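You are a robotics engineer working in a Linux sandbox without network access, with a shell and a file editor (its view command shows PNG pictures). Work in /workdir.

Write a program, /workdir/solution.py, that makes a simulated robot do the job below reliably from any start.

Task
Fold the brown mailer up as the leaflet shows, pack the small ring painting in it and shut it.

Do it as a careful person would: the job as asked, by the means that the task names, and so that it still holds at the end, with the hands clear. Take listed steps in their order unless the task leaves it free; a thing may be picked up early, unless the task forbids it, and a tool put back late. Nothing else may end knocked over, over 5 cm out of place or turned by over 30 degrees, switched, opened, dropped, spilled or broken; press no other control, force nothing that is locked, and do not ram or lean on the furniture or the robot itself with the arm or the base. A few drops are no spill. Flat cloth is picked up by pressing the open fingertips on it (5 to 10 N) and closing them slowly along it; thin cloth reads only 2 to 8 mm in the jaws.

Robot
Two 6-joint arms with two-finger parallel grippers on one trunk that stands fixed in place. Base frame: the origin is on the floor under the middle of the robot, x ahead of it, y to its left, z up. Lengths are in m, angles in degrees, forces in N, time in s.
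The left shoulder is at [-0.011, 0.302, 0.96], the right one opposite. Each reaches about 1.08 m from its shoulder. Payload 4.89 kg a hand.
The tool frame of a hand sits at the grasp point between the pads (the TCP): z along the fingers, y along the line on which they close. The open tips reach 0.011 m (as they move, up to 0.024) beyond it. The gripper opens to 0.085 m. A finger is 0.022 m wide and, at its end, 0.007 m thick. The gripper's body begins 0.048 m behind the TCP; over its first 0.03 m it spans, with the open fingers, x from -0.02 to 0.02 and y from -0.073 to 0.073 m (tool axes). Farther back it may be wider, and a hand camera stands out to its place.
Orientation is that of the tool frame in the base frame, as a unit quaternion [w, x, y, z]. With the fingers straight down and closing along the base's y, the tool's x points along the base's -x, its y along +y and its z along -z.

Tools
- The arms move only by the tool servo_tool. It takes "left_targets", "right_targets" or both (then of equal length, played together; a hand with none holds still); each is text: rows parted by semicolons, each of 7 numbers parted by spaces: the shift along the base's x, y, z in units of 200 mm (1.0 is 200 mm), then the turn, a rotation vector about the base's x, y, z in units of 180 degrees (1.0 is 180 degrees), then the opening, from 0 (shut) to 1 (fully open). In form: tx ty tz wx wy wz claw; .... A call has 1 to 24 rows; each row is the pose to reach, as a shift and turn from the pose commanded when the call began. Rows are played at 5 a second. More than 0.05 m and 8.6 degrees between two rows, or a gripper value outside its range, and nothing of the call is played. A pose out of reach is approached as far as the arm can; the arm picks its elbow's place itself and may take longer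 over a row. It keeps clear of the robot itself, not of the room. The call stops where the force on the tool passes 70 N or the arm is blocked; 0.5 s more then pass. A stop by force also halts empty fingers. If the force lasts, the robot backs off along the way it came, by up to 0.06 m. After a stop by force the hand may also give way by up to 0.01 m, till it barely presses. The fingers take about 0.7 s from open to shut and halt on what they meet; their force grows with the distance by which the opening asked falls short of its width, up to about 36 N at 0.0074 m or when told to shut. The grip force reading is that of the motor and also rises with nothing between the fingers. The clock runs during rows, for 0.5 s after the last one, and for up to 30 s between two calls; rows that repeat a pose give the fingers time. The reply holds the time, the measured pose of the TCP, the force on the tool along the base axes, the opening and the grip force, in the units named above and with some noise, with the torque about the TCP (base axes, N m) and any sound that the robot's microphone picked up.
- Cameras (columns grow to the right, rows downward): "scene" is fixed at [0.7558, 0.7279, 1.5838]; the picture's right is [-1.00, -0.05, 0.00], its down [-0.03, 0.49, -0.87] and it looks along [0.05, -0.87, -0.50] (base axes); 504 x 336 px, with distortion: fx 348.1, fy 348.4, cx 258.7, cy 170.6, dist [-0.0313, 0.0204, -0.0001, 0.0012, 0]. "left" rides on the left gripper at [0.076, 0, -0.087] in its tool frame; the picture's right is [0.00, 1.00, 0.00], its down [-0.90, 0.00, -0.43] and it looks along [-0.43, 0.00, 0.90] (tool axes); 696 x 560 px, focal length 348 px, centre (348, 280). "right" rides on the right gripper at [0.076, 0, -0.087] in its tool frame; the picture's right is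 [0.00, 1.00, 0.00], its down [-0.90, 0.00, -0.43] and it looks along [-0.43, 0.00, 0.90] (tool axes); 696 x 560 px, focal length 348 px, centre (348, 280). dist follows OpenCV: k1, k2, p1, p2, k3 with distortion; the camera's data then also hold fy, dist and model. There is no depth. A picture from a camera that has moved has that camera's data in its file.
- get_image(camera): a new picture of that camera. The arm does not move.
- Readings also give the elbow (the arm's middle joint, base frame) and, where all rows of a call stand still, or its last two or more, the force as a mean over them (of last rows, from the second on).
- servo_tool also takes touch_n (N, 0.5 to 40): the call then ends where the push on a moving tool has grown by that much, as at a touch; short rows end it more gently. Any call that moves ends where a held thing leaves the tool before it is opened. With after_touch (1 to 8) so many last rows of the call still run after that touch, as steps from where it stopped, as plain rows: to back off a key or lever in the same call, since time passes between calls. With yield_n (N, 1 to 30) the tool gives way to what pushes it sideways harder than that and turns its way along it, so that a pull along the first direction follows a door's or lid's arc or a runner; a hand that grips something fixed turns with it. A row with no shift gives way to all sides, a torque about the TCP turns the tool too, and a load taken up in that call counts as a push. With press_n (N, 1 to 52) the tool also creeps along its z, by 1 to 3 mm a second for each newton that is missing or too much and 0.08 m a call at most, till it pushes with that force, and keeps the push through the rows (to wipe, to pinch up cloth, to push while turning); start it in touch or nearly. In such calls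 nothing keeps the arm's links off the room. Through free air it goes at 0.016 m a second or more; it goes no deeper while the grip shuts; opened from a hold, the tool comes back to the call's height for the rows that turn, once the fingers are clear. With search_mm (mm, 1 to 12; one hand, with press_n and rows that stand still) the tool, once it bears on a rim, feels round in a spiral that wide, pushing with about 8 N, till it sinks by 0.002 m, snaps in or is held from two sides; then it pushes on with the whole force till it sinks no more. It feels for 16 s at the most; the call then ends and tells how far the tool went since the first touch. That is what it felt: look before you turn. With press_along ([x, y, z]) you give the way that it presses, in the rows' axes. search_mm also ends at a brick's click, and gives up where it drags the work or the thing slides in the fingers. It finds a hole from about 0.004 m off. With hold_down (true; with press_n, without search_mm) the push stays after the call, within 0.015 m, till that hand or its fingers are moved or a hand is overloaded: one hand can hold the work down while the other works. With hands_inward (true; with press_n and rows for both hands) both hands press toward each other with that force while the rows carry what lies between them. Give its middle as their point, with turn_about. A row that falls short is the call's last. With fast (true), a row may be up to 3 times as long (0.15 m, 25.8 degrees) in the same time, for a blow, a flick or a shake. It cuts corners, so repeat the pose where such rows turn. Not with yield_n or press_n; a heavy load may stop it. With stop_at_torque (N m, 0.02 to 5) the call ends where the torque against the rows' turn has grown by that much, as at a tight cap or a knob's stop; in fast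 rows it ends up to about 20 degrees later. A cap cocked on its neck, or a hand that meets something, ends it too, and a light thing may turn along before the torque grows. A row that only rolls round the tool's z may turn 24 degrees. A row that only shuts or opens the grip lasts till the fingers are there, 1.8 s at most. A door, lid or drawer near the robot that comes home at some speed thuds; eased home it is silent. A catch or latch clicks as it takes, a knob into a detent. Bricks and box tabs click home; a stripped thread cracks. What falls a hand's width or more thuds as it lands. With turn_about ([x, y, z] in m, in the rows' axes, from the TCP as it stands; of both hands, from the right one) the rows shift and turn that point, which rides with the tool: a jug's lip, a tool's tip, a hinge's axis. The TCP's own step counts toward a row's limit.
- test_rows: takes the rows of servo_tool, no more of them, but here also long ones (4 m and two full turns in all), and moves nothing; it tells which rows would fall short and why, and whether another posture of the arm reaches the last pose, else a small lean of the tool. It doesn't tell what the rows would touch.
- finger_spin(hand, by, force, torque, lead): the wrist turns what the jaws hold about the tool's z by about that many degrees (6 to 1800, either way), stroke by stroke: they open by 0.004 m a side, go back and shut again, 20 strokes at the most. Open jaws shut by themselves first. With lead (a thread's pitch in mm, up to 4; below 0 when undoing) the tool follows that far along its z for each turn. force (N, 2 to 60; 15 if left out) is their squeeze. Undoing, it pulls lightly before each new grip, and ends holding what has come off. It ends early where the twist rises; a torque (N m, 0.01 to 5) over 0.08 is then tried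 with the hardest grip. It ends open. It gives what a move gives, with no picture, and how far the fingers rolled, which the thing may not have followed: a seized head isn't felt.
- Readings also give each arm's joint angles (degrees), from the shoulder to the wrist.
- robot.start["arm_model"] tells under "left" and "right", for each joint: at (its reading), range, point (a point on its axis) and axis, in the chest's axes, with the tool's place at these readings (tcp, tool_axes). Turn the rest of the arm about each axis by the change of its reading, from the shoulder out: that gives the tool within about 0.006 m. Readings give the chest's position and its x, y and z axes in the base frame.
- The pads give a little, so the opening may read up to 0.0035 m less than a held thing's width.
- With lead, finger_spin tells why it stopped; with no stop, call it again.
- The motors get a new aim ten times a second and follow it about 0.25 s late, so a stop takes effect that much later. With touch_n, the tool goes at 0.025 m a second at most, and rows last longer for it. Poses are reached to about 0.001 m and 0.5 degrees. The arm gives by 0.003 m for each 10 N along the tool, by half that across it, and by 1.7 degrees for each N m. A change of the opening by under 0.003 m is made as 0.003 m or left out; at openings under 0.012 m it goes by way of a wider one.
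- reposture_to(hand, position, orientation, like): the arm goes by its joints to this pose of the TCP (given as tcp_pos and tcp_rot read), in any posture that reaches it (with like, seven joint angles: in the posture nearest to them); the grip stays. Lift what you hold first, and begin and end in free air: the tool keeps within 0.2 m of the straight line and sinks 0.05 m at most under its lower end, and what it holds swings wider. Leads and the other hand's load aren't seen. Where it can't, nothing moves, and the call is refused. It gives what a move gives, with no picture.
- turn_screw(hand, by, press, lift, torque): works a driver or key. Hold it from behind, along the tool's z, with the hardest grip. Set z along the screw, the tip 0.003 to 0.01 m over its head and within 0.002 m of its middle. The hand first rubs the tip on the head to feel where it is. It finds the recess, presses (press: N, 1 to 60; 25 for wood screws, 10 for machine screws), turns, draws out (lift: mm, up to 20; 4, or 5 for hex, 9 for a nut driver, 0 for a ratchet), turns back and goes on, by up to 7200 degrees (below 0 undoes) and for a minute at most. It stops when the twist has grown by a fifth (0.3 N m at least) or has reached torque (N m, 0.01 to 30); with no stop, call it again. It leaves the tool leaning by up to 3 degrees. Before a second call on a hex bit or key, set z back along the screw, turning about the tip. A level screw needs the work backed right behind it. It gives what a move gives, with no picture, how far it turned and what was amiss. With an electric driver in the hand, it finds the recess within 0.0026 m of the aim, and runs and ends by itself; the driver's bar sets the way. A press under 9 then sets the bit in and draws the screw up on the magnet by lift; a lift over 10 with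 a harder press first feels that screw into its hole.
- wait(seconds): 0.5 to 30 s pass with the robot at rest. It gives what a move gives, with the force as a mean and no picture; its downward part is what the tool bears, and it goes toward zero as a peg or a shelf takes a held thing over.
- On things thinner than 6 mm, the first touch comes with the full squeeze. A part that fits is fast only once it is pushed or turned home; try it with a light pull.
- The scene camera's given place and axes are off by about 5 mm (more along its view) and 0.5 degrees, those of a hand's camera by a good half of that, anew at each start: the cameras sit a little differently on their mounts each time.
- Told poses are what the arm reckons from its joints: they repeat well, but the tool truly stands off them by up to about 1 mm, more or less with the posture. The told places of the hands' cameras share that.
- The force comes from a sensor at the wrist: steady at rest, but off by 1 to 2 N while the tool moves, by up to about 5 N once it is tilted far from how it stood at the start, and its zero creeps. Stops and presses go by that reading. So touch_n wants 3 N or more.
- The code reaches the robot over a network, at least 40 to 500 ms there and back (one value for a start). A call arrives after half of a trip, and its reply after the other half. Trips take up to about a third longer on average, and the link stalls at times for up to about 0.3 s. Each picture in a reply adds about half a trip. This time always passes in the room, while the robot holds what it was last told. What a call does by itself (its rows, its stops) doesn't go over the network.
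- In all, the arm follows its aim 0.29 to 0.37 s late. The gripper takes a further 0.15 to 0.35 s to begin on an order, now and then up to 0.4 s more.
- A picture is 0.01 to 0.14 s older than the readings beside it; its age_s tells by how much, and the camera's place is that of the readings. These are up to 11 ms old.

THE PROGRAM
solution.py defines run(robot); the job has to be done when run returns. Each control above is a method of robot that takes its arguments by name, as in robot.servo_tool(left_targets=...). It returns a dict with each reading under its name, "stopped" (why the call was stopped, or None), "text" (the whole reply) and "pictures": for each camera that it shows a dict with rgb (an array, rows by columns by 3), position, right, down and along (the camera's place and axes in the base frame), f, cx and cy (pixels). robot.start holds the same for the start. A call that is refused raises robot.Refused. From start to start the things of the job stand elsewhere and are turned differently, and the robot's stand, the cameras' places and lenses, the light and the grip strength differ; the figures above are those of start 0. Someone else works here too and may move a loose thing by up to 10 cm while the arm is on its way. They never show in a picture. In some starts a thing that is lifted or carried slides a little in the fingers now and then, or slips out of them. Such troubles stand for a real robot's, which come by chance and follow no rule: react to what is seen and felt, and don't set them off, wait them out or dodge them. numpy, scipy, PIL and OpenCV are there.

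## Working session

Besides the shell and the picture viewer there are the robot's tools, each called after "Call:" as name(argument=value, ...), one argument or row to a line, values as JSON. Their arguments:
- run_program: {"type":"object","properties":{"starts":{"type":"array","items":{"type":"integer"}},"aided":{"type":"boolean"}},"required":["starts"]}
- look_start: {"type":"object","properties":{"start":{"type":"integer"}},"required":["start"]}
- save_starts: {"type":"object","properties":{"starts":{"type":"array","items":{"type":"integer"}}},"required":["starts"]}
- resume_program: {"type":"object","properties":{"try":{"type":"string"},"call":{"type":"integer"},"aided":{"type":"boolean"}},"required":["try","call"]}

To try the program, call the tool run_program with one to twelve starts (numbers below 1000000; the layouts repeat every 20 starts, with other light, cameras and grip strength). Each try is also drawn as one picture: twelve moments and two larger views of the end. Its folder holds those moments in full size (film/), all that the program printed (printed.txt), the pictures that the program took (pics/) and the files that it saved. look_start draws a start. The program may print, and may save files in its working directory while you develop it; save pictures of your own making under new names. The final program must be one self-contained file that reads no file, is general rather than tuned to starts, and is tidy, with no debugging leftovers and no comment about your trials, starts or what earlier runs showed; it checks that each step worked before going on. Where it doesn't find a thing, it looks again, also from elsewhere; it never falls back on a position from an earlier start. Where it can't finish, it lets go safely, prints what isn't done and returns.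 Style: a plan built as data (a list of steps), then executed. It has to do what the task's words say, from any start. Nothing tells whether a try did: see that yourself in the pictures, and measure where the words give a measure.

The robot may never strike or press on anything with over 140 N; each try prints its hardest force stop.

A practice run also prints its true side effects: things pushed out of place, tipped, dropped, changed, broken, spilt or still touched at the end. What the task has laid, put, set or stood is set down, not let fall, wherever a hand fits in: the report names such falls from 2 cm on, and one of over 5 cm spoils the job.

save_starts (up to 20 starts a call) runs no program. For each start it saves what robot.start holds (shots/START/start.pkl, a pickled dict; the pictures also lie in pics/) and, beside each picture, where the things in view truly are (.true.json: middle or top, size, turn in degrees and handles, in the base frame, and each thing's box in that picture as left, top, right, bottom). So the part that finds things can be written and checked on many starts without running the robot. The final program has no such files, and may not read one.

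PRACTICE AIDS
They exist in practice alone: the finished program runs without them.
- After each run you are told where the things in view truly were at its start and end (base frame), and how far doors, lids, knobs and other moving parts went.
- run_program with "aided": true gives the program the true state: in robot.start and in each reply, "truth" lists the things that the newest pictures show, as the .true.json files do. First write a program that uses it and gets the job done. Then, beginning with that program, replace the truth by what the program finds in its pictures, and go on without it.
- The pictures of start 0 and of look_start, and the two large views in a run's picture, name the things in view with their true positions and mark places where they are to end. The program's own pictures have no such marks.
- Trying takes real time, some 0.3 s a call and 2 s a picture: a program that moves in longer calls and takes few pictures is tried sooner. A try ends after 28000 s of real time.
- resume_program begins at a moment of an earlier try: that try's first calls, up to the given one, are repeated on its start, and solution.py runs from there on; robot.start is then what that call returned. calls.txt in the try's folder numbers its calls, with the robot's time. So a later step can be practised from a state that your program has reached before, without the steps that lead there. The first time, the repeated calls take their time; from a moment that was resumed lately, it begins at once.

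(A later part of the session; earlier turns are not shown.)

Call:
run_program(
  starts=[804,805,806,807,812,814,815,817,818,819],
  aided=false,
)

```text
start 804: the program ran to its end; ended at 806 s after 332 calls; force stops 0; side effects: none; picture: runs/152_start804/film.png
truly, at the start (base frame, m): brown mailer middle [0.773, -0.383, 0.913], turned -46.0 degrees; small ring painting middle [0.978, -0.018, 0.967], turned 58.0 degrees; brown mailer inside top [0.776, -0.38, 0.914], turned -46.0 degrees; brown mailer left front ear middle [0.629, -0.358, 0.913], turned to -0.0 degrees (shut 90.0, open 0.0); brown mailer front wall middle [0.71, -0.444, 0.913], turned to -0.0 degrees (shut 90.0, open 0.0); brown mailer left wall top middle [0.669, -0.275, 0.913], turned to -0.0 degrees (shut 90.0, open 0.0); brown mailer left outer wall middle [0.69, -0.296, 0.913], turned to -0.0 degrees (shut 90.0, open 0.0); brown mailer left inner wall middle [0.649, -0.254, 0.913], turned to 0.0 degrees (shut 90.0, open 0.0); grey wiping cloth middle [0.448, -0.728, 0.912], its own corners [[0.241, -0.744, 0.912], [0.455, -0.927, 0.912], [0.643, -0.715, 0.912], [0.43, -0.532, 0.912]], 100% lying open; brown mailer right front ear middle [0.791, -0.528, 0.913], turned to -0.0 degrees (shut 90.0, open 0.0); brown mailer left back ear middle [0.755, -0.239, 0.913], turned to -0.0 degrees (shut 90.0, open 0.0)
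truly, at the end (base frame, m): brown mailer middle [0.618, -0.293, 0.912], turned -74.0 degrees; small ring painting middle [0.629, -0.29, 0.922], turned 105.0 degrees; brown mailer inside top [0.622, -0.292, 0.914], turned -74.0 degrees; brown mailer left wall top middle [0.593, -0.206, 0.965], turned to 92.8 degrees (shut 90.0, open 0.0); brown mailer left front ear middle [0.56, -0.216, 0.938], turned to 89.5 degrees (shut 90.0, open 0.0); brown mailer left outer wall middle [0.592, -0.203, 0.939], turned to 89.5 degrees (shut 90.0, open 0.0); brown mailer left lid wing middle [0.595, -0.214, 0.944], turned to 88.8 degrees (shut 90.0, open 0.0); brown mailer left inner wall middle [0.594, -0.21, 0.939], turned to 86.4 degrees (shut 90.0, open 0.0); brown mailer left back ear middle [0.626, -0.197, 0.937], turned to 89.5 degrees (shut 90.0, open 0.0); brown mailer front wall middle [0.559, -0.31, 0.939], turned to 89.1 degrees (shut 90.0, open 0.0); brown mailer tuck flap middle [0.562, -0.309, 0.938], turned to 88.7 degrees (shut 90.0, open 0.0); brown mailer lid middle [0.619, -0.293, 0.963], turned to 90.9 degrees (shut 90.0, open 0.0); brown mailer back wall middle [0.677, -0.276, 0.939], turned to 91.3 degrees (shut 90.0, open 0.0); brown mailer right wall top middle [0.643, -0.379, 0.966], turned to 89.9 degrees (shut 90.0, open 0.0); brown mailer right inner wall middle [0.642, -0.376, 0.939], turned to 89.3 degrees (shut 90.0, open 0.0); brown mailer right outer wall middle [0.644, -0.383, 0.939], turned to 89.5 degrees (shut 90.0, open 0.0)
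truly, parts that move: brown mailer left front ear turns from 90 (shut) to 0 (open) degrees: -0 at the start, -9.5 to 141.3 on the way, 89.5 at the end; brown mailer front wall turns from 90 (shut) to 0 (open) degrees: -0 at the start, -0.3 to 140.8 on the way, 89.1 at the end; brown mailer left wall top turns from 90 (shut) to 0 (open) degrees: -0 at the start, -0.1 to 99.5 on the way, 92.8 at the end; brown mailer left outer wall turns from 90 (shut) to 0 (open) degrees: -0 at the start, -2.1 to 90.5 on the way, 89.5 at the end; brown mailer left inner wall turns from 90 (shut) to 0 (open) degrees: 0 at the start, -0.3 to 108.7 on the way, 86.4 at the end; brown mailer right front ear turns from 90 (shut) to 0 (open) degrees: -0 at the start, -6.7 to 139.5 on the way, 89.5 at the end; brown mailer left back ear turns from 90 (shut) to 0 (open) degrees: -0 at the start, -11 to 138.7 on the way, 89.5 at the end; brown mailer back wall turns from 90 (shut) to 0 (open) degrees: -0.1 at the start, -0.2 to 141.2 on the way, 91.3 at the end
The mailer is folded, packed and shut.

start 805: the program ran to its end; ended at 787 s after 323 calls; force stops 0; side effects: none; picture: runs/152_start805/film.png
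truly, at the start (base frame, m): brown mailer middle [0.77, -0.292, 0.913], turned -150.0 degrees; small ring painting middle [0.903, -0.056, 0.967], turned 82.0 degrees; brown mailer inside top [0.772, -0.296, 0.914], turned -150.0 degrees; brown mailer right inner wall middle [0.615, -0.382, 0.913], turned to 0.0 degrees (shut 90.0, open 0.0); brown mailer right wall top middle [0.64, -0.367, 0.913], turned to -0.0 degrees (shut 90.0, open 0.0); brown mailer right outer wall middle [0.666, -0.352, 0.913], turned to -0.0 degrees (shut 90.0, open 0.0); brown mailer right back ear middle [0.712, -0.426, 0.913], turned to -0.0 degrees (shut 90.0, open 0.0); brown mailer right front ear middle [0.625, -0.275, 0.913], turned to -0.0 degrees (shut 90.0, open 0.0); brown mailer right lid wing middle [0.77, -0.496, 0.913], turned to 0.0 degrees (shut 90.0, open 0.0); brown mailer back wall middle [0.814, -0.369, 0.913], turned to -0.1 degrees (shut 90.0, open 0.0); grey wiping cloth middle [0.412, -0.763, 0.912], its own corners [[0.206, -0.78, 0.912], [0.42, -0.963, 0.912], [0.608, -0.75, 0.912], [0.394, -0.567, 0.912]], 100% lying open; brown mailer front wall middle [0.727, -0.216, 0.913], turned to -0.0 degrees (shut 90.0, open 0.0); side cupboard drawer middle [0.6, -0.513, 0.753], slid to 0.0 (shut 0.0, open 0.4); brown mailer lid middle [0.857, -0.444, 0.913], turned to 0.0 degrees (shut 90.0, open 0.0)
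truly, at the end (base frame, m): brown mailer middle [0.61, -0.305, 0.912], turned -74.0 degrees; small ring painting middle [0.622, -0.302, 0.922], turned 104.0 degrees; brown mailer inside top [0.614, -0.303, 0.914], turned -74.0 degrees; brown mailer left wall top middle [0.586, -0.218, 0.965], turned to 92.5 degrees (shut 90.0, open 0.0); brown mailer left front ear middle [0.552, -0.227, 0.938], turned to 89.5 degrees (shut 90.0, open 0.0); brown mailer left outer wall middle [0.585, -0.214, 0.939], turned to 89.5 degrees (shut 90.0, open 0.0); brown mailer left lid wing middle [0.587, -0.225, 0.944], turned to 88.8 degrees (shut 90.0, open 0.0); brown mailer left inner wall middle [0.587, -0.221, 0.939], turned to 86.8 degrees (shut 90.0, open 0.0); brown mailer left back ear middle [0.618, -0.209, 0.937], turned to 89.5 degrees (shut 90.0, open 0.0); brown mailer front wall middle [0.551, -0.321, 0.939], turned to 89.2 degrees (shut 90.0, open 0.0); brown mailer lid middle [0.611, -0.304, 0.963], turned to 90.9 degrees (shut 90.0, open 0.0); brown mailer back wall middle [0.669, -0.288, 0.939], turned to 91.2 degrees (shut 90.0, open 0.0); brown mailer right lid wing middle [0.632, -0.384, 0.944], turned to 88.8 degrees (shut 90.0, open 0.0); brown mailer right wall top middle [0.635, -0.391, 0.965], turned to 93.1 degrees (shut 90.0, open 0.0); brown mailer right front ear middle [0.601, -0.401, 0.938], turned to 89.5 degrees (shut 90.0, open 0.0); brown mailer right inner wall middle [0.634, -0.388, 0.939], turned to 86.1 degrees (shut 90.0, open 0.0)
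truly, parts that move: brown mailer right inner wall turns from 90 (shut) to 0 (open) degrees: 0 at the start, -0.7 to 108.2 on the way, 86.1 at the end; brown mailer right wall top turns from 90 (shut) to 0 (open) degrees: -0 at the start, -1.1 to 99.6 on the way, 93.1 at the end; brown mailer right outer wall turns from 90 (shut) to 0 (open) degrees: -0 at the start, -3.2 to 90.4 on the way, 89.5 at the end; brown mailer right back ear turns from 90 (shut) to 0 (open) degrees: -0 at the start, -8 to 141.4 on the way, 89.6 at the end; brown mailer right front ear turns from 90 (shut) to 0 (open) degrees: -0 at the start, -8 to 141.9 on the way, 89.5 at the end; brown mailer right lid wing turns from 90 (shut) to 0 (open) degrees: 0 at the start, 0 to 142.7 on the way, 88.8 at the end; brown mailer back wall turns from 90 (shut) to 0 (open) degrees: -0.1 at the start, -0.2 to 141.2 on the way, 91.2 at the end; brown mailer front wall turns from 90 (shut) to 0 (open) degrees: -0 at the start, -0.2 to 141.2 on the way, 89.2 at the end
The mailer is folded, packed and shut.

start 806: the program ran to its end; ended at 742 s after 311 calls; force stops 0; side effects: none; picture: runs/152_start806/film.png
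truly, at the start (base frame, m): brown mailer middle [0.777, -0.322, 0.913], turned -84.0 degrees; small ring painting middle [0.979, -0.019, 0.967], turned 51.0 degrees; brown mailer inside top [0.781, -0.322, 0.914], turned -84.0 degrees; brown mailer front wall middle [0.69, -0.332, 0.913], turned to -0.0 degrees (shut 90.0, open 0.0); brown mailer right front ear middle [0.704, -0.449, 0.913], turned to -0.0 degrees (shut 90.0, open 0.0); brown mailer left front ear middle [0.678, -0.216, 0.913], turned to -0.0 degrees (shut 90.0, open 0.0); grey wiping cloth middle [0.518, -0.657, 0.912], its own corners [[0.312, -0.673, 0.912], [0.526, -0.857, 0.912], [0.714, -0.644, 0.912], [0.5, -0.461, 0.912]], 100% lying open
truly, at the end (base frame, m): brown mailer middle [0.621, -0.289, 0.912], turned -73.0 degrees; brown mailer inside top [0.625, -0.288, 0.914], turned -73.0 degrees; brown mailer left wall top middle [0.595, -0.203, 0.965], turned to 94.4 degrees (shut 90.0, open 0.0); brown mailer left front ear middle [0.562, -0.213, 0.938], turned to 89.5 degrees (shut 90.0, open 0.0); brown mailer left outer wall middle [0.594, -0.199, 0.939], turned to 89.5 degrees (shut 90.0, open 0.0); brown mailer left lid wing middle [0.597, -0.21, 0.944], turned to 88.8 degrees (shut 90.0, open 0.0); brown mailer left inner wall middle [0.596, -0.206, 0.939], turned to 84.8 degrees (shut 90.0, open 0.0); brown mailer left back ear middle [0.628, -0.193, 0.937], turned to 89.5 degrees (shut 90.0, open 0.0); brown mailer front wall middle [0.562, -0.307, 0.939], turned to 89.1 degrees (shut 90.0, open 0.0); brown mailer lid middle [0.621, -0.289, 0.963], turned to 90.9 degrees (shut 90.0, open 0.0); brown mailer back wall middle [0.679, -0.272, 0.939], turned to 91.3 degrees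 (shut 90.0, open 0.0); brown mailer right wall top middle [0.647, -0.376, 0.965], turned to 92.4 degrees (shut 90.0, open 0.0); brown mailer right front ear middle [0.613, -0.385, 0.938], turned to 89.5 degrees (shut 90.0, open 0.0); brown mailer right inner wall middle [0.646, -0.372, 0.939], turned to 86.8 degrees (shut 90.0, open 0.0); brown mailer right outer wall middle [0.648, -0.379, 0.939], turned to 89.5 degrees (shut 90.0, open 0.0); side cupboard drawer middle [0.706, -0.407, 0.753], slid to 0.0 (shut 0.0, open 0.4)
truly, parts that move: brown mailer front wall turns from 90 (shut) to 0 (open) degrees: -0 at the start, -0.2 to 139.9 on the way, 89.1 at the end; brown mailer right front ear turns from 90 (shut) to 0 (open) degrees: -0 at the start, -5.7 to 140.4 on the way, 89.5 at the end; brown mailer left front ear turns from 90 (shut) to 0 (open) degrees: -0 at the start, -7.6 to 141.8 on the way, 89.5 at the end; brown mailer back wall turns from 90 (shut) to 0 (open) degrees: -0.1 at the start, -0.1 to 140 on the way, 91.3 at the end; brown mailer right outer wall turns from 90 (shut) to 0 (open) degrees: -0 at the start, -3.7 to 90.5 on the way, 89.5 at the end; brown mailer right back ear turns from 90 (shut) to 0 (open) degrees: -0 at the start, -5.9 to 139.7 on the way, 89.5 at the end; brown mailer right wall top turns from 90 (shut) to 0 (open) degrees: -0 at the start, -1.4 to 99.5 on the way, 92.4 at the end; brown mailer right inner wall turns from 90 (shut) to 0 (open) degrees: 0 at the start, -1 to 109.2 on the way, 86.8 at the end
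The mailer is folded, packed and shut.

start 807: the program ran to its end; ended at 885 s after 321 calls; force stops 0; side effects: none; picture: runs/152_start807/film.png
truly, at the start (base frame, m): brown mailer middle [0.779, -0.313, 0.913], turned -138.0 degrees; small ring painting middle [0.918, -0.03, 0.967], turned 159.0 degrees; brown mailer inside top [0.782, -0.316, 0.914], turned -138.0 degrees; brown mailer right inner wall middle [0.645, -0.433, 0.913], turned to 0.0 degrees (shut 90.0, open 0.0); brown mailer right wall top middle [0.667, -0.413, 0.913], turned to -0.0 degrees (shut 90.0, open 0.0); brown mailer right front ear middle [0.634, -0.327, 0.913], turned to -0.0 degrees (shut 90.0, open 0.0); brown mailer right outer wall middle [0.689, -0.393, 0.913], turned to -0.0 degrees (shut 90.0, open 0.0); brown mailer right back ear middle [0.749, -0.456, 0.913], turned to -0.0 degrees (shut 90.0, open 0.0); grey wiping cloth middle [0.448, -0.728, 0.912], its own corners [[0.241, -0.744, 0.912], [0.455, -0.927, 0.912], [0.643, -0.715, 0.912], [0.43, -0.532, 0.912]], 100% lying open; brown mailer front wall middle [0.721, -0.248, 0.913], turned to -0.0 degrees (shut 90.0, open 0.0); brown mailer right lid wing middle [0.821, -0.512, 0.913], turned to 0.0 degrees (shut 90.0, open 0.0); brown mailer back wall middle [0.838, -0.379, 0.913], turned to -0.1 degrees (shut 90.0, open 0.0)
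truly, at the end (base frame, m): brown mailer middle [0.615, -0.288, 0.912], turned -74.0 degrees; small ring painting middle [0.627, -0.285, 0.922], turned 106.0 degrees; brown mailer inside top [0.619, -0.287, 0.914], turned -74.0 degrees; brown mailer left wall top middle [0.59, -0.201, 0.965], turned to 92.1 degrees (shut 90.0, open 0.0); brown mailer left outer wall middle [0.589, -0.198, 0.939], turned to 89.5 degrees (shut 90.0, open 0.0); brown mailer left inner wall middle [0.591, -0.205, 0.939], turned to 87.2 degrees (shut 90.0, open 0.0); brown mailer left lid wing middle [0.591, -0.209, 0.944], turned to 88.8 degrees (shut 90.0, open 0.0); brown mailer lid middle [0.615, -0.288, 0.963], turned to 90.8 degrees (shut 90.0, open 0.0); brown mailer front wall middle [0.556, -0.305, 0.939], turned to 89.2 degrees (shut 90.0, open 0.0); brown mailer back wall middle [0.673, -0.271, 0.939], turned to 91.2 degrees (shut 90.0, open 0.0); brown mailer right wall top middle [0.64, -0.375, 0.965], turned to 91.6 degrees (shut 90.0, open 0.0); brown mailer right front ear middle [0.607, -0.384, 0.938], turned to 89.5 degrees (shut 90.0, open 0.0); brown mailer right inner wall middle [0.639, -0.371, 0.939], turned to 87.6 degrees (shut 90.0, open 0.0); brown mailer right outer wall middle [0.641, -0.378, 0.939], turned to 89.5 degrees (shut 90.0, open 0.0); picture holder middle [0.918, -0.03, 0.928], turned 159.0 degrees
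truly, parts that move: brown mailer right inner wall turns from 90 (shut) to 0 (open) degrees: 0 at the start, -0.9 to 109.2 on the way, 87.6 at the end; brown mailer right wall top turns from 90 (shut) to 0 (open) degrees: -0 at the start, -1.2 to 99.6 on the way, 91.6 at the end; brown mailer right front ear turns from 90 (shut) to 0 (open) degrees: -0 at the start, -7 to 139.5 on the way, 89.5 at the end; brown mailer right outer wall turns from 90 (shut) to 0 (open) degrees: -0 at the start, -3.7 to 90.5 on the way, 89.5 at the end; brown mailer right back ear turns from 90 (shut) to 0 (open) degrees: -0 at the start, -9.4 to 139.3 on the way, 89.6 at the end; brown mailer front wall turns from 90 (shut) to 0 (open) degrees: -0 at the start, -0 to 140.9 on the way, 89.2 at the end; brown mailer right lid wing turns from 90 (shut) to 0 (open) degrees: 0 at the start, 0 to 144.3 on the way, 88.8 at the end; brown mailer back wall turns from 90 (shut) to 0 (open) degrees: -0.1 at the start, -0.8 to 141.8 on the way, 91.2 at the end
The mailer is folded, packed and shut.

start 812: the program ran to its end; ended at 791 s after 331 calls; force stops 0; side effects: none; picture: runs/152_start812/film.png
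truly, at the start (base frame, m): brown mailer middle [0.741, -0.333, 0.913], turned -137.0 degrees; small ring painting middle [0.89, -0.107, 0.967], turned 119.0 degrees; brown mailer inside top [0.744, -0.336, 0.914], turned -137.0 degrees; brown mailer right front ear middle [0.597, -0.349, 0.913], turned to -0.0 degrees (shut 90.0, open 0.0); brown mailer right inner wall middle [0.61, -0.455, 0.913], turned to 0.0 degrees (shut 90.0, open 0.0); brown mailer right wall top middle [0.632, -0.435, 0.913], turned to -0.0 degrees (shut 90.0, open 0.0); brown mailer right outer wall middle [0.654, -0.415, 0.913], turned to -0.0 degrees (shut 90.0, open 0.0); brown mailer front wall middle [0.682, -0.269, 0.913], turned to -0.0 degrees (shut 90.0, open 0.0); brown mailer right back ear middle [0.715, -0.476, 0.913], turned to -0.0 degrees (shut 90.0, open 0.0); brown mailer left front ear middle [0.768, -0.19, 0.913], turned to -0.0 degrees (shut 90.0, open 0.0)
truly, at the end (base frame, m): brown mailer middle [0.56, -0.355, 0.912], turned -74.0 degrees; small ring painting middle [0.57, -0.349, 0.922], turned 105.0 degrees; brown mailer inside top [0.563, -0.354, 0.914], turned -74.0 degrees; brown mailer left wall top middle [0.534, -0.268, 0.965], turned to 93.3 degrees (shut 90.0, open 0.0); brown mailer left front ear middle [0.501, -0.278, 0.938], turned to 89.5 degrees (shut 90.0, open 0.0); brown mailer left outer wall middle [0.533, -0.265, 0.939], turned to 89.5 degrees (shut 90.0, open 0.0); brown mailer left lid wing middle [0.536, -0.276, 0.944], turned to 88.8 degrees (shut 90.0, open 0.0); brown mailer left inner wall middle [0.535, -0.272, 0.939], turned to 85.9 degrees (shut 90.0, open 0.0); brown mailer front wall middle [0.5, -0.372, 0.939], turned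 to 89.2 degrees (shut 90.0, open 0.0); brown mailer lid middle [0.56, -0.355, 0.963], turned to 90.8 degrees (shut 90.0, open 0.0); brown mailer back wall middle [0.618, -0.338, 0.939], turned to 91.2 degrees (shut 90.0, open 0.0); brown mailer right wall top middle [0.585, -0.441, 0.965], turned to 92.4 degrees (shut 90.0, open 0.0); brown mailer right front ear middle [0.551, -0.451, 0.938], turned to 89.5 degrees (shut 90.0, open 0.0); brown mailer right inner wall middle [0.584, -0.438, 0.939], turned to 86.8 degrees (shut 90.0, open 0.0); brown mailer right outer wall middle [0.586, -0.444, 0.939], turned to 89.5 degrees (shut 90.0, open 0.0); picture holder middle [0.89, -0.107, 0.928], turned 123.0 degrees
truly, parts that move: brown mailer right front ear turns from 90 (shut) to 0 (open) degrees: -0 at the start, -6.6 to 141.7 on the way, 89.5 at the end; brown mailer right inner wall turns from 90 (shut) to 0 (open) degrees: 0 at the start, -0.8 to 108.9 on the way, 86.8 at the end; brown mailer right wall top turns from 90 (shut) to 0 (open) degrees: -0 at the start, -1.2 to 99.6 on the way, 92.4 at the end; brown mailer right outer wall turns from 90 (shut) to 0 (open) degrees: -0 at the start, -3.9 to 90.5 on the way, 89.5 at the end; brown mailer front wall turns from 90 (shut) to 0 (open) degrees: -0 at the start, -0.3 to 140.7 on the way, 89.2 at the end; brown mailer right back ear turns from 90 (shut) to 0 (open) degrees: -0 at the start, -6.8 to 140.7 on the way, 89.5 at the end; brown mailer left front ear turns from 90 (shut) to 0 (open) degrees: -0 at the start, -9.3 to 141.1 on the way, 89.5 at the end; brown mailer back wall turns from 90 (shut) to 0 (open) degrees: -0.1 at the start, -0.1 to 140.8 on the way, 91.2 at the end
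lay the painting flat: it has not worked
lay the painting flat: the right hand's fingers did not find what they were to hold
The mailer is folded, packed and shut.

start 814: the program ran to its end; ended at 630 s after 268 calls; force stops 0; side effects: none; picture: runs/152_start814/film.png
truly, at the start (base frame, m): brown mailer middle [0.695, -0.321, 0.912], turned -137.0 degrees; small ring painting middle [0.951, -0.121, 0.967], turned 147.0 degrees; brown mailer inside top [0.698, -0.323, 0.914], turned -137.0 degrees; brown mailer right front ear middle [0.551, -0.336, 0.912], turned to -0.0 degrees (shut 90.0, open 0.0); brown mailer right inner wall middle [0.563, -0.442, 0.912], turned to 0.0 degrees (shut 90.0, open 0.0); brown mailer right wall top middle [0.585, -0.422, 0.912], turned to 0.0 degrees (shut 90.0, open 0.0); brown mailer right outer wall middle [0.607, -0.402, 0.912], turned to 0.0 degrees (shut 90.0, open 0.0); brown mailer front wall middle [0.636, -0.256, 0.912], turned to 0.0 degrees (shut 90.0, open 0.0); brown mailer right back ear middle [0.668, -0.464, 0.912], turned to 0.0 degrees (shut 90.0, open 0.0); brown mailer back wall middle [0.755, -0.386, 0.912], turned to -0.0 degrees (shut 90.0, open 0.0)
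truly, at the end (base frame, m): brown mailer middle [0.671, -0.429, 0.912], turned -136.0 degrees; small ring painting middle [0.681, -0.439, 0.922], turned 44.0 degrees; brown mailer inside top [0.674, -0.432, 0.914], turned -136.0 degrees; brown mailer front wall middle [0.628, -0.385, 0.939], turned to 90.2 degrees (shut 90.0, open 0.0); brown mailer tuck flap middle [0.718, -0.477, 1.108], turned to -0.0 degrees (shut 90.0, open 0.0); brown mailer lid middle [0.716, -0.475, 1.025], turned to -1.4 degrees (shut 90.0, open 0.0); brown mailer right wall top middle [0.606, -0.492, 0.965], turned to 93.1 degrees (shut 90.0, open 0.0); brown mailer left wall top middle [0.736, -0.366, 0.965], turned to 90.9 degrees (shut 90.0, open 0.0); brown mailer right front ear middle [0.583, -0.467, 0.938], turned to 89.5 degrees (shut 90.0, open 0.0); brown mailer left front ear middle [0.712, -0.342, 0.938], turned to 89.5 degrees (shut 90.0, open 0.0); brown mailer right inner wall middle [0.609, -0.489, 0.939], turned to 86.2 degrees (shut 90.0, open 0.0); brown mailer left inner wall middle [0.733, -0.369, 0.939], turned to 88.3 degrees (shut 90.0, open 0.0); brown mailer right lid wing middle [0.643, -0.546, 1.027], turned to 0.0 degrees (shut 90.0, open 0.0); brown mailer right outer wall middle [0.604, -0.494, 0.939], turned to 89.5 degrees (shut 90.0, open 0.0); brown mailer left lid wing middle [0.788, -0.404, 1.027], turned to 0.1 degrees (shut 90.0, open 0.0); brown mailer left outer wall middle [0.738, -0.364, 0.939], turned to 89.5 degrees (shut 90.0, open 0.0)
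truly, parts that move: brown mailer right front ear turns from 90 (shut) to 0 (open) degrees: -0 at the start, -6.7 to 139.5 on the way, 89.5 at the end; brown mailer right inner wall turns from 90 (shut) to 0 (open) degrees: 0 at the start, -0.8 to 108.2 on the way, 86.2 at the end; brown mailer right wall top turns from 90 (shut) to 0 (open) degrees: 0 at the start, -1.1 to 99.4 on the way, 93.1 at the end; brown mailer right outer wall turns from 90 (shut) to 0 (open) degrees: 0 at the start, -4 to 90.4 on the way, 89.5 at the end; brown mailer front wall turns from 90 (shut) to 0 (open) degrees: 0 at the start, -0.1 to 140.7 on the way, 90.2 at the end; brown mailer right back ear turns from 90 (shut) to 0 (open) degrees: 0 at the start, -8.6 to 142.4 on the way, 89.5 at the end; brown mailer back wall turns from 90 (shut) to 0 (open) degrees: -0 at the start, -0.1 to 141.4 on the way, 89.4 at the end; brown mailer right lid wing turns from 90 (shut) to 0 (open) degrees: 0 at the start, 0 to 0 on the way, 0 at the end
lay the painting flat: it has not worked
lay the painting flat: the right hand's fingers did not find what they were to hold
lay the painting flat: the right hand's fingers did not find what they were to hold
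lay the painting flat: the right hand's fingers did not find what they were to hold
lay the painting flat: the right hand's fingers did not find what they were to hold
Not done: lay the painting flat; fold one wing of the lid in; fold the other wing in; fold the flap; shut the lid

start 815: the program ran to its end; ended at 766 s after 301 calls; force stops 0; side effects: none; picture: runs/152_start815/film.png
truly, at the start (base frame, m): brown mailer middle [0.702, -0.347, 0.913], turned 145.0 degrees; small ring painting middle [0.953, -0.108, 0.967], turned 22.0 degrees; brown mailer inside top [0.699, -0.35, 0.914], turned 145.0 degrees; brown mailer tuck flap middle [0.554, -0.557, 0.913], turned to 0.0 degrees (shut 90.0, open 0.0); brown mailer right lid wing middle [0.517, -0.432, 0.913], turned to -0.0 degrees (shut 90.0, open 0.0); brown mailer lid middle [0.601, -0.489, 0.913], turned to 0.0 degrees (shut 90.0, open 0.0); brown mailer right back ear middle [0.556, -0.35, 0.913], turned to -0.0 degrees (shut 90.0, open 0.0); brown mailer left lid wing middle [0.683, -0.549, 0.913], turned to -0.0 degrees (shut 90.0, open 0.0); brown mailer back wall middle [0.651, -0.419, 0.913], turned to -0.1 degrees (shut 90.0, open 0.0); grey wiping cloth middle [0.412, -0.763, 0.912], its own corners [[0.206, -0.78, 0.912], [0.42, -0.963, 0.912], [0.608, -0.75, 0.912], [0.394, -0.567, 0.912]], 100% lying open; brown mailer right inner wall middle [0.555, -0.243, 0.913], turned to 0.0 degrees (shut 90.0, open 0.0); brown mailer left back ear middle [0.747, -0.485, 0.913], turned to -0.0 degrees (shut 90.0, open 0.0); brown mailer right front ear middle [0.656, -0.208, 0.913], turned to -0.0 degrees (shut 90.0, open 0.0); brown mailer right wall top middle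 [0.579, -0.26, 0.913], turned to -0.0 degrees (shut 90.0, open 0.0); brown mailer right outer wall middle [0.604, -0.277, 0.913], turned to -0.1 degrees (shut 90.0, open 0.0); side cupboard drawer middle [0.6, -0.513, 0.753], slid to 0.0 (shut 0.0, open 0.4)
truly, at the end (base frame, m): brown mailer middle [0.587, -0.324, 0.912], turned -74.0 degrees; small ring painting middle [0.597, -0.321, 0.922], turned 105.0 degrees; brown mailer inside top [0.591, -0.323, 0.914], turned -74.0 degrees; brown mailer left wall top middle [0.562, -0.237, 0.965], turned to 93.1 degrees (shut 90.0, open 0.0); brown mailer left outer wall middle [0.562, -0.234, 0.939], turned to 89.5 degrees (shut 90.0, open 0.0); brown mailer left lid wing middle [0.564, -0.245, 0.944], turned to 88.8 degrees (shut 90.0, open 0.0); brown mailer left inner wall middle [0.564, -0.241, 0.939], turned to 86.1 degrees (shut 90.0, open 0.0); brown mailer front wall middle [0.528, -0.341, 0.939], turned to 89.2 degrees (shut 90.0, open 0.0); brown mailer lid middle [0.588, -0.324, 0.963], turned to 90.9 degrees (shut 90.0, open 0.0); brown mailer back wall middle [0.646, -0.307, 0.939], turned to 91.2 degrees (shut 90.0, open 0.0); brown mailer right wall top middle [0.612, -0.411, 0.965], turned to 92.7 degrees (shut 90.0, open 0.0); brown mailer right front ear middle [0.579, -0.42, 0.938], turned to 89.5 degrees (shut 90.0, open 0.0); brown mailer right inner wall middle [0.611, -0.407, 0.939], turned to 86.6 degrees (shut 90.0, open 0.0); brown mailer right outer wall middle [0.613, -0.414, 0.939], turned to 89.5 degrees (shut 90.0, open 0.0); brown mailer right back ear middle [0.644, -0.401, 0.937], turned to 89.5 degrees (shut 90.0, open 0.0); picture holder middle [0.953, -0.109, 0.928], turned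 25.0 degrees
truly, parts that move: brown mailer tuck flap turns from 90 (shut) to 0 (open) degrees: 0 at the start, -0.8 to 119.1 on the way, 88.6 at the end; brown mailer right lid wing turns from 90 (shut) to 0 (open) degrees: -0 at the start, -0 to 139.1 on the way, 88.8 at the end; brown mailer lid turns from 90 (shut) to 0 (open) degrees: 0 at the start, -10.7 to 90.9 on the way, 90.9 at the end; brown mailer right back ear turns from 90 (shut) to 0 (open) degrees: -0 at the start, -7.1 to 141 on the way, 89.5 at the end; brown mailer left lid wing turns from 90 (shut) to 0 (open) degrees: -0 at the start, -0.3 to 145.1 on the way, 88.8 at the end; brown mailer back wall turns from 90 (shut) to 0 (open) degrees: -0.1 at the start, -0.1 to 141.1 on the way, 91.2 at the end; brown mailer right inner wall turns from 90 (shut) to 0 (open) degrees: 0 at the start, -0.8 to 108.2 on the way, 86.6 at the end; brown mailer left back ear turns from 90 (shut) to 0 (open) degrees: -0 at the start, -10.7 to 140.3 on the way, 89.5 at the end
The mailer is folded, packed and shut.

start 817: the program ran to its end; ended at 723 s after 312 calls; force stops 0; side effects: none; picture: runs/152_start817/film.png
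truly, at the start (base frame, m): brown mailer middle [0.75, -0.197, 0.913], turned -142.0 degrees; small ring painting middle [0.999, 0.021, 0.967], turned 37.0 degrees; brown mailer inside top [0.753, -0.2, 0.914], turned -142.0 degrees; brown mailer right inner wall middle [0.61, -0.308, 0.913], turned to 0.0 degrees (shut 90.0, open 0.0); brown mailer right front ear middle [0.605, -0.201, 0.913], turned to -0.0 degrees (shut 90.0, open 0.0); brown mailer right wall top middle [0.633, -0.29, 0.913], turned to -0.0 degrees (shut 90.0, open 0.0); brown mailer right outer wall middle [0.656, -0.271, 0.913], turned to -0.0 degrees (shut 90.0, open 0.0); brown mailer right back ear middle [0.712, -0.337, 0.913], turned to -0.0 degrees (shut 90.0, open 0.0); brown mailer front wall middle [0.696, -0.128, 0.913], turned to -0.0 degrees (shut 90.0, open 0.0); brown mailer right lid wing middle [0.78, -0.398, 0.913], turned to 0.0 degrees (shut 90.0, open 0.0); brown mailer back wall middle [0.805, -0.266, 0.913], turned to -0.1 degrees (shut 90.0, open 0.0)
truly, at the end (base frame, m): brown mailer middle [0.612, -0.296, 0.912], turned -73.0 degrees; brown mailer inside top [0.616, -0.295, 0.914], turned -73.0 degrees; brown mailer left wall top middle [0.586, -0.21, 0.965], turned to 92.6 degrees (shut 90.0, open 0.0); brown mailer left front ear middle [0.553, -0.22, 0.938], turned to 89.5 degrees (shut 90.0, open 0.0); brown mailer left outer wall middle [0.585, -0.207, 0.939], turned to 89.5 degrees (shut 90.0, open 0.0); brown mailer left lid wing middle [0.588, -0.218, 0.944], turned to 88.8 degrees (shut 90.0, open 0.0); brown mailer left inner wall middle [0.587, -0.214, 0.939], turned to 86.7 degrees (shut 90.0, open 0.0); brown mailer left back ear middle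 [0.619, -0.2, 0.937], turned to 89.5 degrees (shut 90.0, open 0.0); brown mailer lid middle [0.612, -0.296, 0.963], turned to 90.8 degrees (shut 90.0, open 0.0); brown mailer front wall middle [0.553, -0.314, 0.939], turned to 89.2 degrees (shut 90.0, open 0.0); brown mailer back wall middle [0.67, -0.279, 0.939], turned to 91.2 degrees (shut 90.0, open 0.0); brown mailer right lid wing middle [0.635, -0.376, 0.944], turned to 88.8 degrees (shut 90.0, open 0.0); brown mailer right wall top middle [0.638, -0.383, 0.965], turned to 93.6 degrees (shut 90.0, open 0.0); brown mailer right front ear middle [0.604, -0.393, 0.938], turned to 89.5 degrees (shut 90.0, open 0.0); brown mailer right inner wall middle [0.637, -0.379, 0.939], turned to 85.6 degrees (shut 90.0, open 0.0); brown mailer right outer wall middle [0.639, -0.386, 0.939], turned to 89.5 degrees (shut 90.0, open 0.0)
truly, parts that move: brown mailer right inner wall turns from 90 (shut) to 0 (open) degrees: 0 at the start, -0.5 to 107.7 on the way, 85.6 at the end; brown mailer right front ear turns from 90 (shut) to 0 (open) degrees: -0 at the start, -7.8 to 141.8 on the way, 89.5 at the end; brown mailer right wall top turns from 90 (shut) to 0 (open) degrees: -0 at the start, -0.8 to 99.5 on the way, 93.6 at the end; brown mailer right outer wall turns from 90 (shut) to 0 (open) degrees: -0 at the start, -3.9 to 90.5 on the way, 89.5 at the end; brown mailer right back ear turns from 90 (shut) to 0 (open) degrees: -0 at the start, -8.2 to 139.2 on the way, 89.5 at the end; brown mailer front wall turns from 90 (shut) to 0 (open) degrees: -0 at the start, -0 to 141.4 on the way, 89.2 at the end; brown mailer right lid wing turns from 90 (shut) to 0 (open) degrees: 0 at the start, 0 to 142.1 on the way,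 88.8 at the end; brown mailer back wall turns from 90 (shut) to 0 (open) degrees: -0.1 at the start, -0.5 to 141.5 on the way, 91.2 at the end
The mailer is folded, packed and shut.

start 818: the program ran to its end; ended at 758 s after 312 calls; force stops 0; side effects: none; picture: runs/152_start818/film.png
truly, at the start (base frame, m): brown mailer middle [0.693, -0.32, 0.913], turned -170.0 degrees; small ring painting middle [0.918, -0.092, 0.967], turned 31.0 degrees; brown mailer inside top [0.694, -0.323, 0.914], turned -170.0 degrees; brown mailer right inner wall middle [0.516, -0.351, 0.913], turned to 0.0 degrees (shut 90.0, open 0.0); brown mailer right wall top middle [0.545, -0.346, 0.913], turned to -0.0 degrees (shut 90.0, open 0.0); brown mailer right outer wall middle [0.575, -0.34, 0.913], turned to -0.0 degrees (shut 90.0, open 0.0); brown mailer right back ear middle [0.593, -0.425, 0.913], turned to -0.0 degrees (shut 90.0, open 0.0); brown mailer right front ear middle [0.562, -0.255, 0.913], turned to -0.0 degrees (shut 90.0, open 0.0); brown mailer right lid wing middle [0.624, -0.511, 0.913], turned to 0.0 degrees (shut 90.0, open 0.0); brown mailer back wall middle [0.708, -0.406, 0.913], turned to -0.1 degrees (shut 90.0, open 0.0); brown mailer front wall middle [0.678, -0.233, 0.913], turned to -0.0 degrees (shut 90.0, open 0.0); brown mailer lid middle [0.723, -0.491, 0.913], turned to 0.0 degrees (shut 90.0, open 0.0); brown mailer tuck flap middle [0.738, -0.573, 0.912], turned to 0.0 degrees (shut 90.0, open 0.0)
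truly, at the end (base frame, m): brown mailer middle [0.58, -0.33, 0.912], turned -73.0 degrees; small ring painting middle [0.591, -0.328, 0.922], turned 106.0 degrees; brown mailer inside top [0.584, -0.329, 0.914], turned -73.0 degrees; brown mailer left wall top middle [0.554, -0.244, 0.965], turned to 93.6 degrees (shut 90.0, open 0.0); brown mailer left outer wall middle [0.553, -0.241, 0.939], turned to 89.5 degrees (shut 90.0, open 0.0); brown mailer left lid wing middle [0.555, -0.252, 0.944], turned to 88.8 degrees (shut 90.0, open 0.0); brown mailer left back ear middle [0.586, -0.234, 0.937], turned to 89.5 degrees (shut 90.0, open 0.0); brown mailer front wall middle [0.52, -0.348, 0.939], turned to 89.1 degrees (shut 90.0, open 0.0); brown mailer lid middle [0.58, -0.33, 0.963], turned to 90.8 degrees (shut 90.0, open 0.0); brown mailer back wall middle [0.638, -0.313, 0.939], turned to 91.4 degrees (shut 90.0, open 0.0); brown mailer right wall top middle [0.606, -0.417, 0.965], turned to 93.1 degrees (shut 90.0, open 0.0); brown mailer right front ear middle [0.573, -0.427, 0.938], turned to 89.5 degrees (shut 90.0, open 0.0); brown mailer right inner wall middle [0.605, -0.413, 0.939], turned to 86.1 degrees (shut 90.0, open 0.0); brown mailer right outer wall middle [0.607, -0.42, 0.939], turned to 89.5 degrees (shut 90.0, open 0.0); picture holder middle [0.918, -0.092, 0.928], turned 31.0 degrees; side cupboard drawer middle [0.6, -0.513, 0.753], slid to 0.0 (shut 0.0, open 0.4)
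truly, parts that move: brown mailer right inner wall turns from 90 (shut) to 0 (open) degrees: 0 at the start, -1.3 to 108.3 on the way, 86.1 at the end; brown mailer right wall top turns from 90 (shut) to 0 (open) degrees: -0 at the start, -1.7 to 99.5 on the way, 93.1 at the end; brown mailer right outer wall turns from 90 (shut) to 0 (open) degrees: -0 at the start, -4.8 to 90.5 on the way, 89.5 at the end; brown mailer right back ear turns from 90 (shut) to 0 (open) degrees: -0 at the start, -5.6 to 141.1 on the way, 89.6 at the end; brown mailer right front ear turns from 90 (shut) to 0 (open) degrees: -0 at the start, -3.9 to 139.8 on the way, 89.5 at the end; brown mailer right lid wing turns from 90 (shut) to 0 (open) degrees: 0 at the start, 0 to 140.1 on the way, 88.8 at the end; brown mailer back wall turns from 90 (shut) to 0 (open) degrees: -0.1 at the start, -0.4 to 140.1 on the way, 91.4 at the end; brown mailer front wall turns from 90 (shut) to 0 (open) degrees: -0 at the start, -0.1 to 139.4 on the way, 89.1 at the end
The mailer is folded, packed and shut.

start 819: the program ran to its end; ended at 803 s after 330 calls; force stops 0; side effects: none; picture: runs/152_start819/film.png
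truly, at the start (base frame, m): brown mailer middle [0.69, -0.338, 0.913], turned -82.0 degrees; small ring painting middle [0.946, -0.097, 0.967], turned -18.0 degrees; brown mailer inside top [0.694, -0.338, 0.914], turned -82.0 degrees; brown mailer right front ear middle [0.62, -0.466, 0.913], turned to -0.0 degrees (shut 90.0, open 0.0); brown mailer front wall middle [0.603, -0.35, 0.913], turned to -0.0 degrees (shut 90.0, open 0.0); brown mailer left front ear middle [0.588, -0.234, 0.913], turned to -0.0 degrees (shut 90.0, open 0.0); brown mailer right outer wall middle [0.706, -0.457, 0.913], turned to -0.0 degrees (shut 90.0, open 0.0); brown mailer right wall top middle [0.711, -0.487, 0.913], turned to -0.0 degrees (shut 90.0, open 0.0); brown mailer right inner wall middle [0.715, -0.516, 0.913], turned to 0.0 degrees (shut 90.0, open 0.0); brown mailer left outer wall middle [0.674, -0.219, 0.913], turned to -0.0 degrees (shut 90.0, open 0.0); brown mailer left wall top middle [0.669, -0.19, 0.913], turned to -0.0 degrees (shut 90.0, open 0.0); brown mailer right back ear middle [0.792, -0.442, 0.913], turned to -0.0 degrees (shut 90.0, open 0.0); brown mailer back wall middle [0.777, -0.326, 0.913], turned to -0.1 degrees (shut 90.0, open 0.0); brown mailer left inner wall middle [0.665, -0.161, 0.913], turned to 0.0 degrees (shut 90.0, open 0.0); side cupboard drawer middle [0.529, -0.584, 0.753], slid to 0.0 (shut 0.0, open 0.4); brown mailer left back ear middle [0.76, -0.21, 0.913], turned to -0.0 degrees (shut 90.0, open 0.0)
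truly, at the end (base frame, m): brown mailer middle [0.586, -0.325, 0.912], turned -75.0 degrees; small ring painting middle [0.598, -0.323, 0.922], turned -75.0 degrees; brown mailer inside top [0.59, -0.324, 0.914], turned -75.0 degrees; brown mailer left wall top middle [0.562, -0.238, 0.965], turned to 93.1 degrees (shut 90.0, open 0.0); brown mailer left front ear middle [0.529, -0.247, 0.938], turned to 89.5 degrees (shut 90.0, open 0.0); brown mailer left outer wall middle [0.562, -0.235, 0.939], turned to 89.5 degrees (shut 90.0, open 0.0); brown mailer left lid wing middle [0.564, -0.246, 0.944], turned to 88.8 degrees (shut 90.0, open 0.0); brown mailer left inner wall middle [0.563, -0.242, 0.939], turned to 86.1 degrees (shut 90.0, open 0.0); brown mailer front wall middle [0.527, -0.341, 0.939], turned to 89.1 degrees (shut 90.0, open 0.0); brown mailer tuck flap middle [0.53, -0.341, 0.938], turned to 88.7 degrees (shut 90.0, open 0.0); brown mailer lid middle [0.587, -0.325, 0.963], turned to 90.8 degrees (shut 90.0, open 0.0); brown mailer back wall middle [0.645, -0.309, 0.939], turned to 91.4 degrees (shut 90.0, open 0.0); brown mailer right lid wing middle [0.608, -0.404, 0.944], turned to 88.8 degrees (shut 90.0, open 0.0); brown mailer right wall top middle [0.61, -0.412, 0.965], turned to 91.7 degrees (shut 90.0, open 0.0); brown mailer right front ear middle [0.577, -0.421, 0.938], turned to 89.5 degrees (shut 90.0, open 0.0); brown mailer right inner wall middle [0.609, -0.408, 0.939], turned to 87.5 degrees (shut 90.0, open 0.0)
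truly, parts that move: brown mailer right front ear turns from 90 (shut) to 0 (open) degrees: -0 at the start, -5.9 to 140.9 on the way, 89.5 at the end; brown mailer front wall turns from 90 (shut) to 0 (open) degrees: -0 at the start, -0.2 to 140.3 on the way, 89.1 at the end; brown mailer left front ear turns from 90 (shut) to 0 (open) degrees: -0 at the start, -8.6 to 141.6 on the way, 89.5 at the end; brown mailer right outer wall turns from 90 (shut) to 0 (open) degrees: -0 at the start, -4.3 to 90.4 on the way, 89.5 at the end; brown mailer right wall top turns from 90 (shut) to 0 (open) degrees: -0 at the start, -1.3 to 99.4 on the way, 91.7 at the end; brown mailer right inner wall turns from 90 (shut) to 0 (open) degrees: 0 at the start, -1 to 107.7 on the way, 87.5 at the end; brown mailer left outer wall turns from 90 (shut) to 0 (open) degrees: -0 at the start, -2.2 to 90.5 on the way, 89.5 at the end; brown mailer left wall top turns from 90 (shut) to 0 (open) degrees: -0 at the start, -0 to 99.4 on the way, 93.1 at the end
The mailer is folded, packed and shut.
```

```bash
cd /workdir && ls runs/152_start814 runs/152_start814/pics | head -120 && cat runs/152_start814/printed.txt && cat runs/152_start812/printed.txt
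```

```text
runs/152_start814:
calls.txt
film
film.png
pics
printed.txt
solution.py

runs/152_start814/pics:
000_left.json
000_left.png
000_right.json
000_right.png
000_scene.json
000_scene.png
002_right.json
002_right.png
005_right.json
005_right.png
008_right.json
008_right.png
010_right.json
010_right.png
013_right.json
013_right.png
015_right.json
015_right.png
018_right.json
018_right.png
029_right.json
029_right.png
032_right.json
032_right.png
041_right.json
041_right.png
043_right.json
043_right.png
052_right.json
052_right.png
056_right.json
056_right.png
070_right.json
070_right.png
072_right.json
072_right.png
085_right.json
085_right.png
089_right.json
089_right.png
098_right.json
098_right.png
102_right.json
102_right.png
124_right.json
124_right.png
126_right.json
126_right.png
136_right.json
136_right.png
140_right.json
140_right.png
162_right.json
162_right.png
166_right.json
166_right.png
194_right.json
194_right.png
196_right.json
196_right.png
206_right.json
206_right.png
210_right.json
210_right.png
235_right.json
235_right.png
238_right.json
238_right.png
245_right.json
245_right.png
247_right.json
247_right.png
249_right.json
249_right.png
252_right.json
252_right.png
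264_right.json
264_right.png
267_right.json
267_right.png
281_right.json
281_right.png
283_right.json
283_right.png
291_right.json
291_right.png
298_right.json
298_right.png
306_right.json
306_right.png
lay the painting flat: it has not worked
lay the painting flat: the right hand's fingers did not find what they were to hold
lay the painting flat: the right hand's fingers did not find what they were to hold
lay the painting flat: the right hand's fingers did not find what they were to hold
lay the painting flat: the right hand's fingers did not find what they were to hold
Not done: lay the painting flat; fold one wing of the lid in; fold the other wing in; fold the flap; shut the lid
lay the painting flat: it has not worked
lay the painting flat: the right hand's fingers did not find what they were to hold
The mailer is folded, packed and shut.
```

```bash
cd /workdir && grep -n "^def \|^class " src/40_sight.py && grep -n "painting_flat\|painting_inside\|find_packed" src/*.py
```

```text
12:class View:
71:def sample(image, pixels):
77:def soft(value, threshold, width):
82:def card_tint(view):
92:def card_evidence(view, edge):
105:def blue_evidence(view):
110:def painting_evidence(view, edge):
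116:def counter_evidence(view):
121:def find_edges(view, evidence, pixels, normals, reach):
134:class Shape:
256:def frame_of(state):
260:def state_of(frame, angles):
264:def rest_painting(state):
270:def painting_pose(state):
281:def blobs(evidence, opening=5, most=4):
289:def guesses_on(view, pixels, state, middle, yaws):
295:def find_blank(view):
307:def find_mailer(view, evidence, last, hoped, locked, turns):
324:def find_painting(views, edge):
344:def find_packed(view, box):
365:def agreement(view, evidence, shape, state):
380:def leaning_painting(box, u=0.0, v=-BASE_V):
386:def find_counter_edge(views, height, foot, rough=None):
416:class Ground:
src/40_sight.py:344:def find_packed(view, box):
src/90_plan.py:26:def painting_inside(job, _):
src/90_plan.py:27:    state = find_packed(job.look(), job.box)
src/90_plan.py:33:def painting_flat(job, _):
src/90_plan.py:34:    return painting_inside(job, _) and job.painting["lean"] < 45
src/90_plan.py:61:    Step("stand the painting in the box", packing_station, stand_painting, (), painting_inside),
src/90_plan.py:62:    Step("lay the painting flat", None, lay_painting, (), painting_flat),
```

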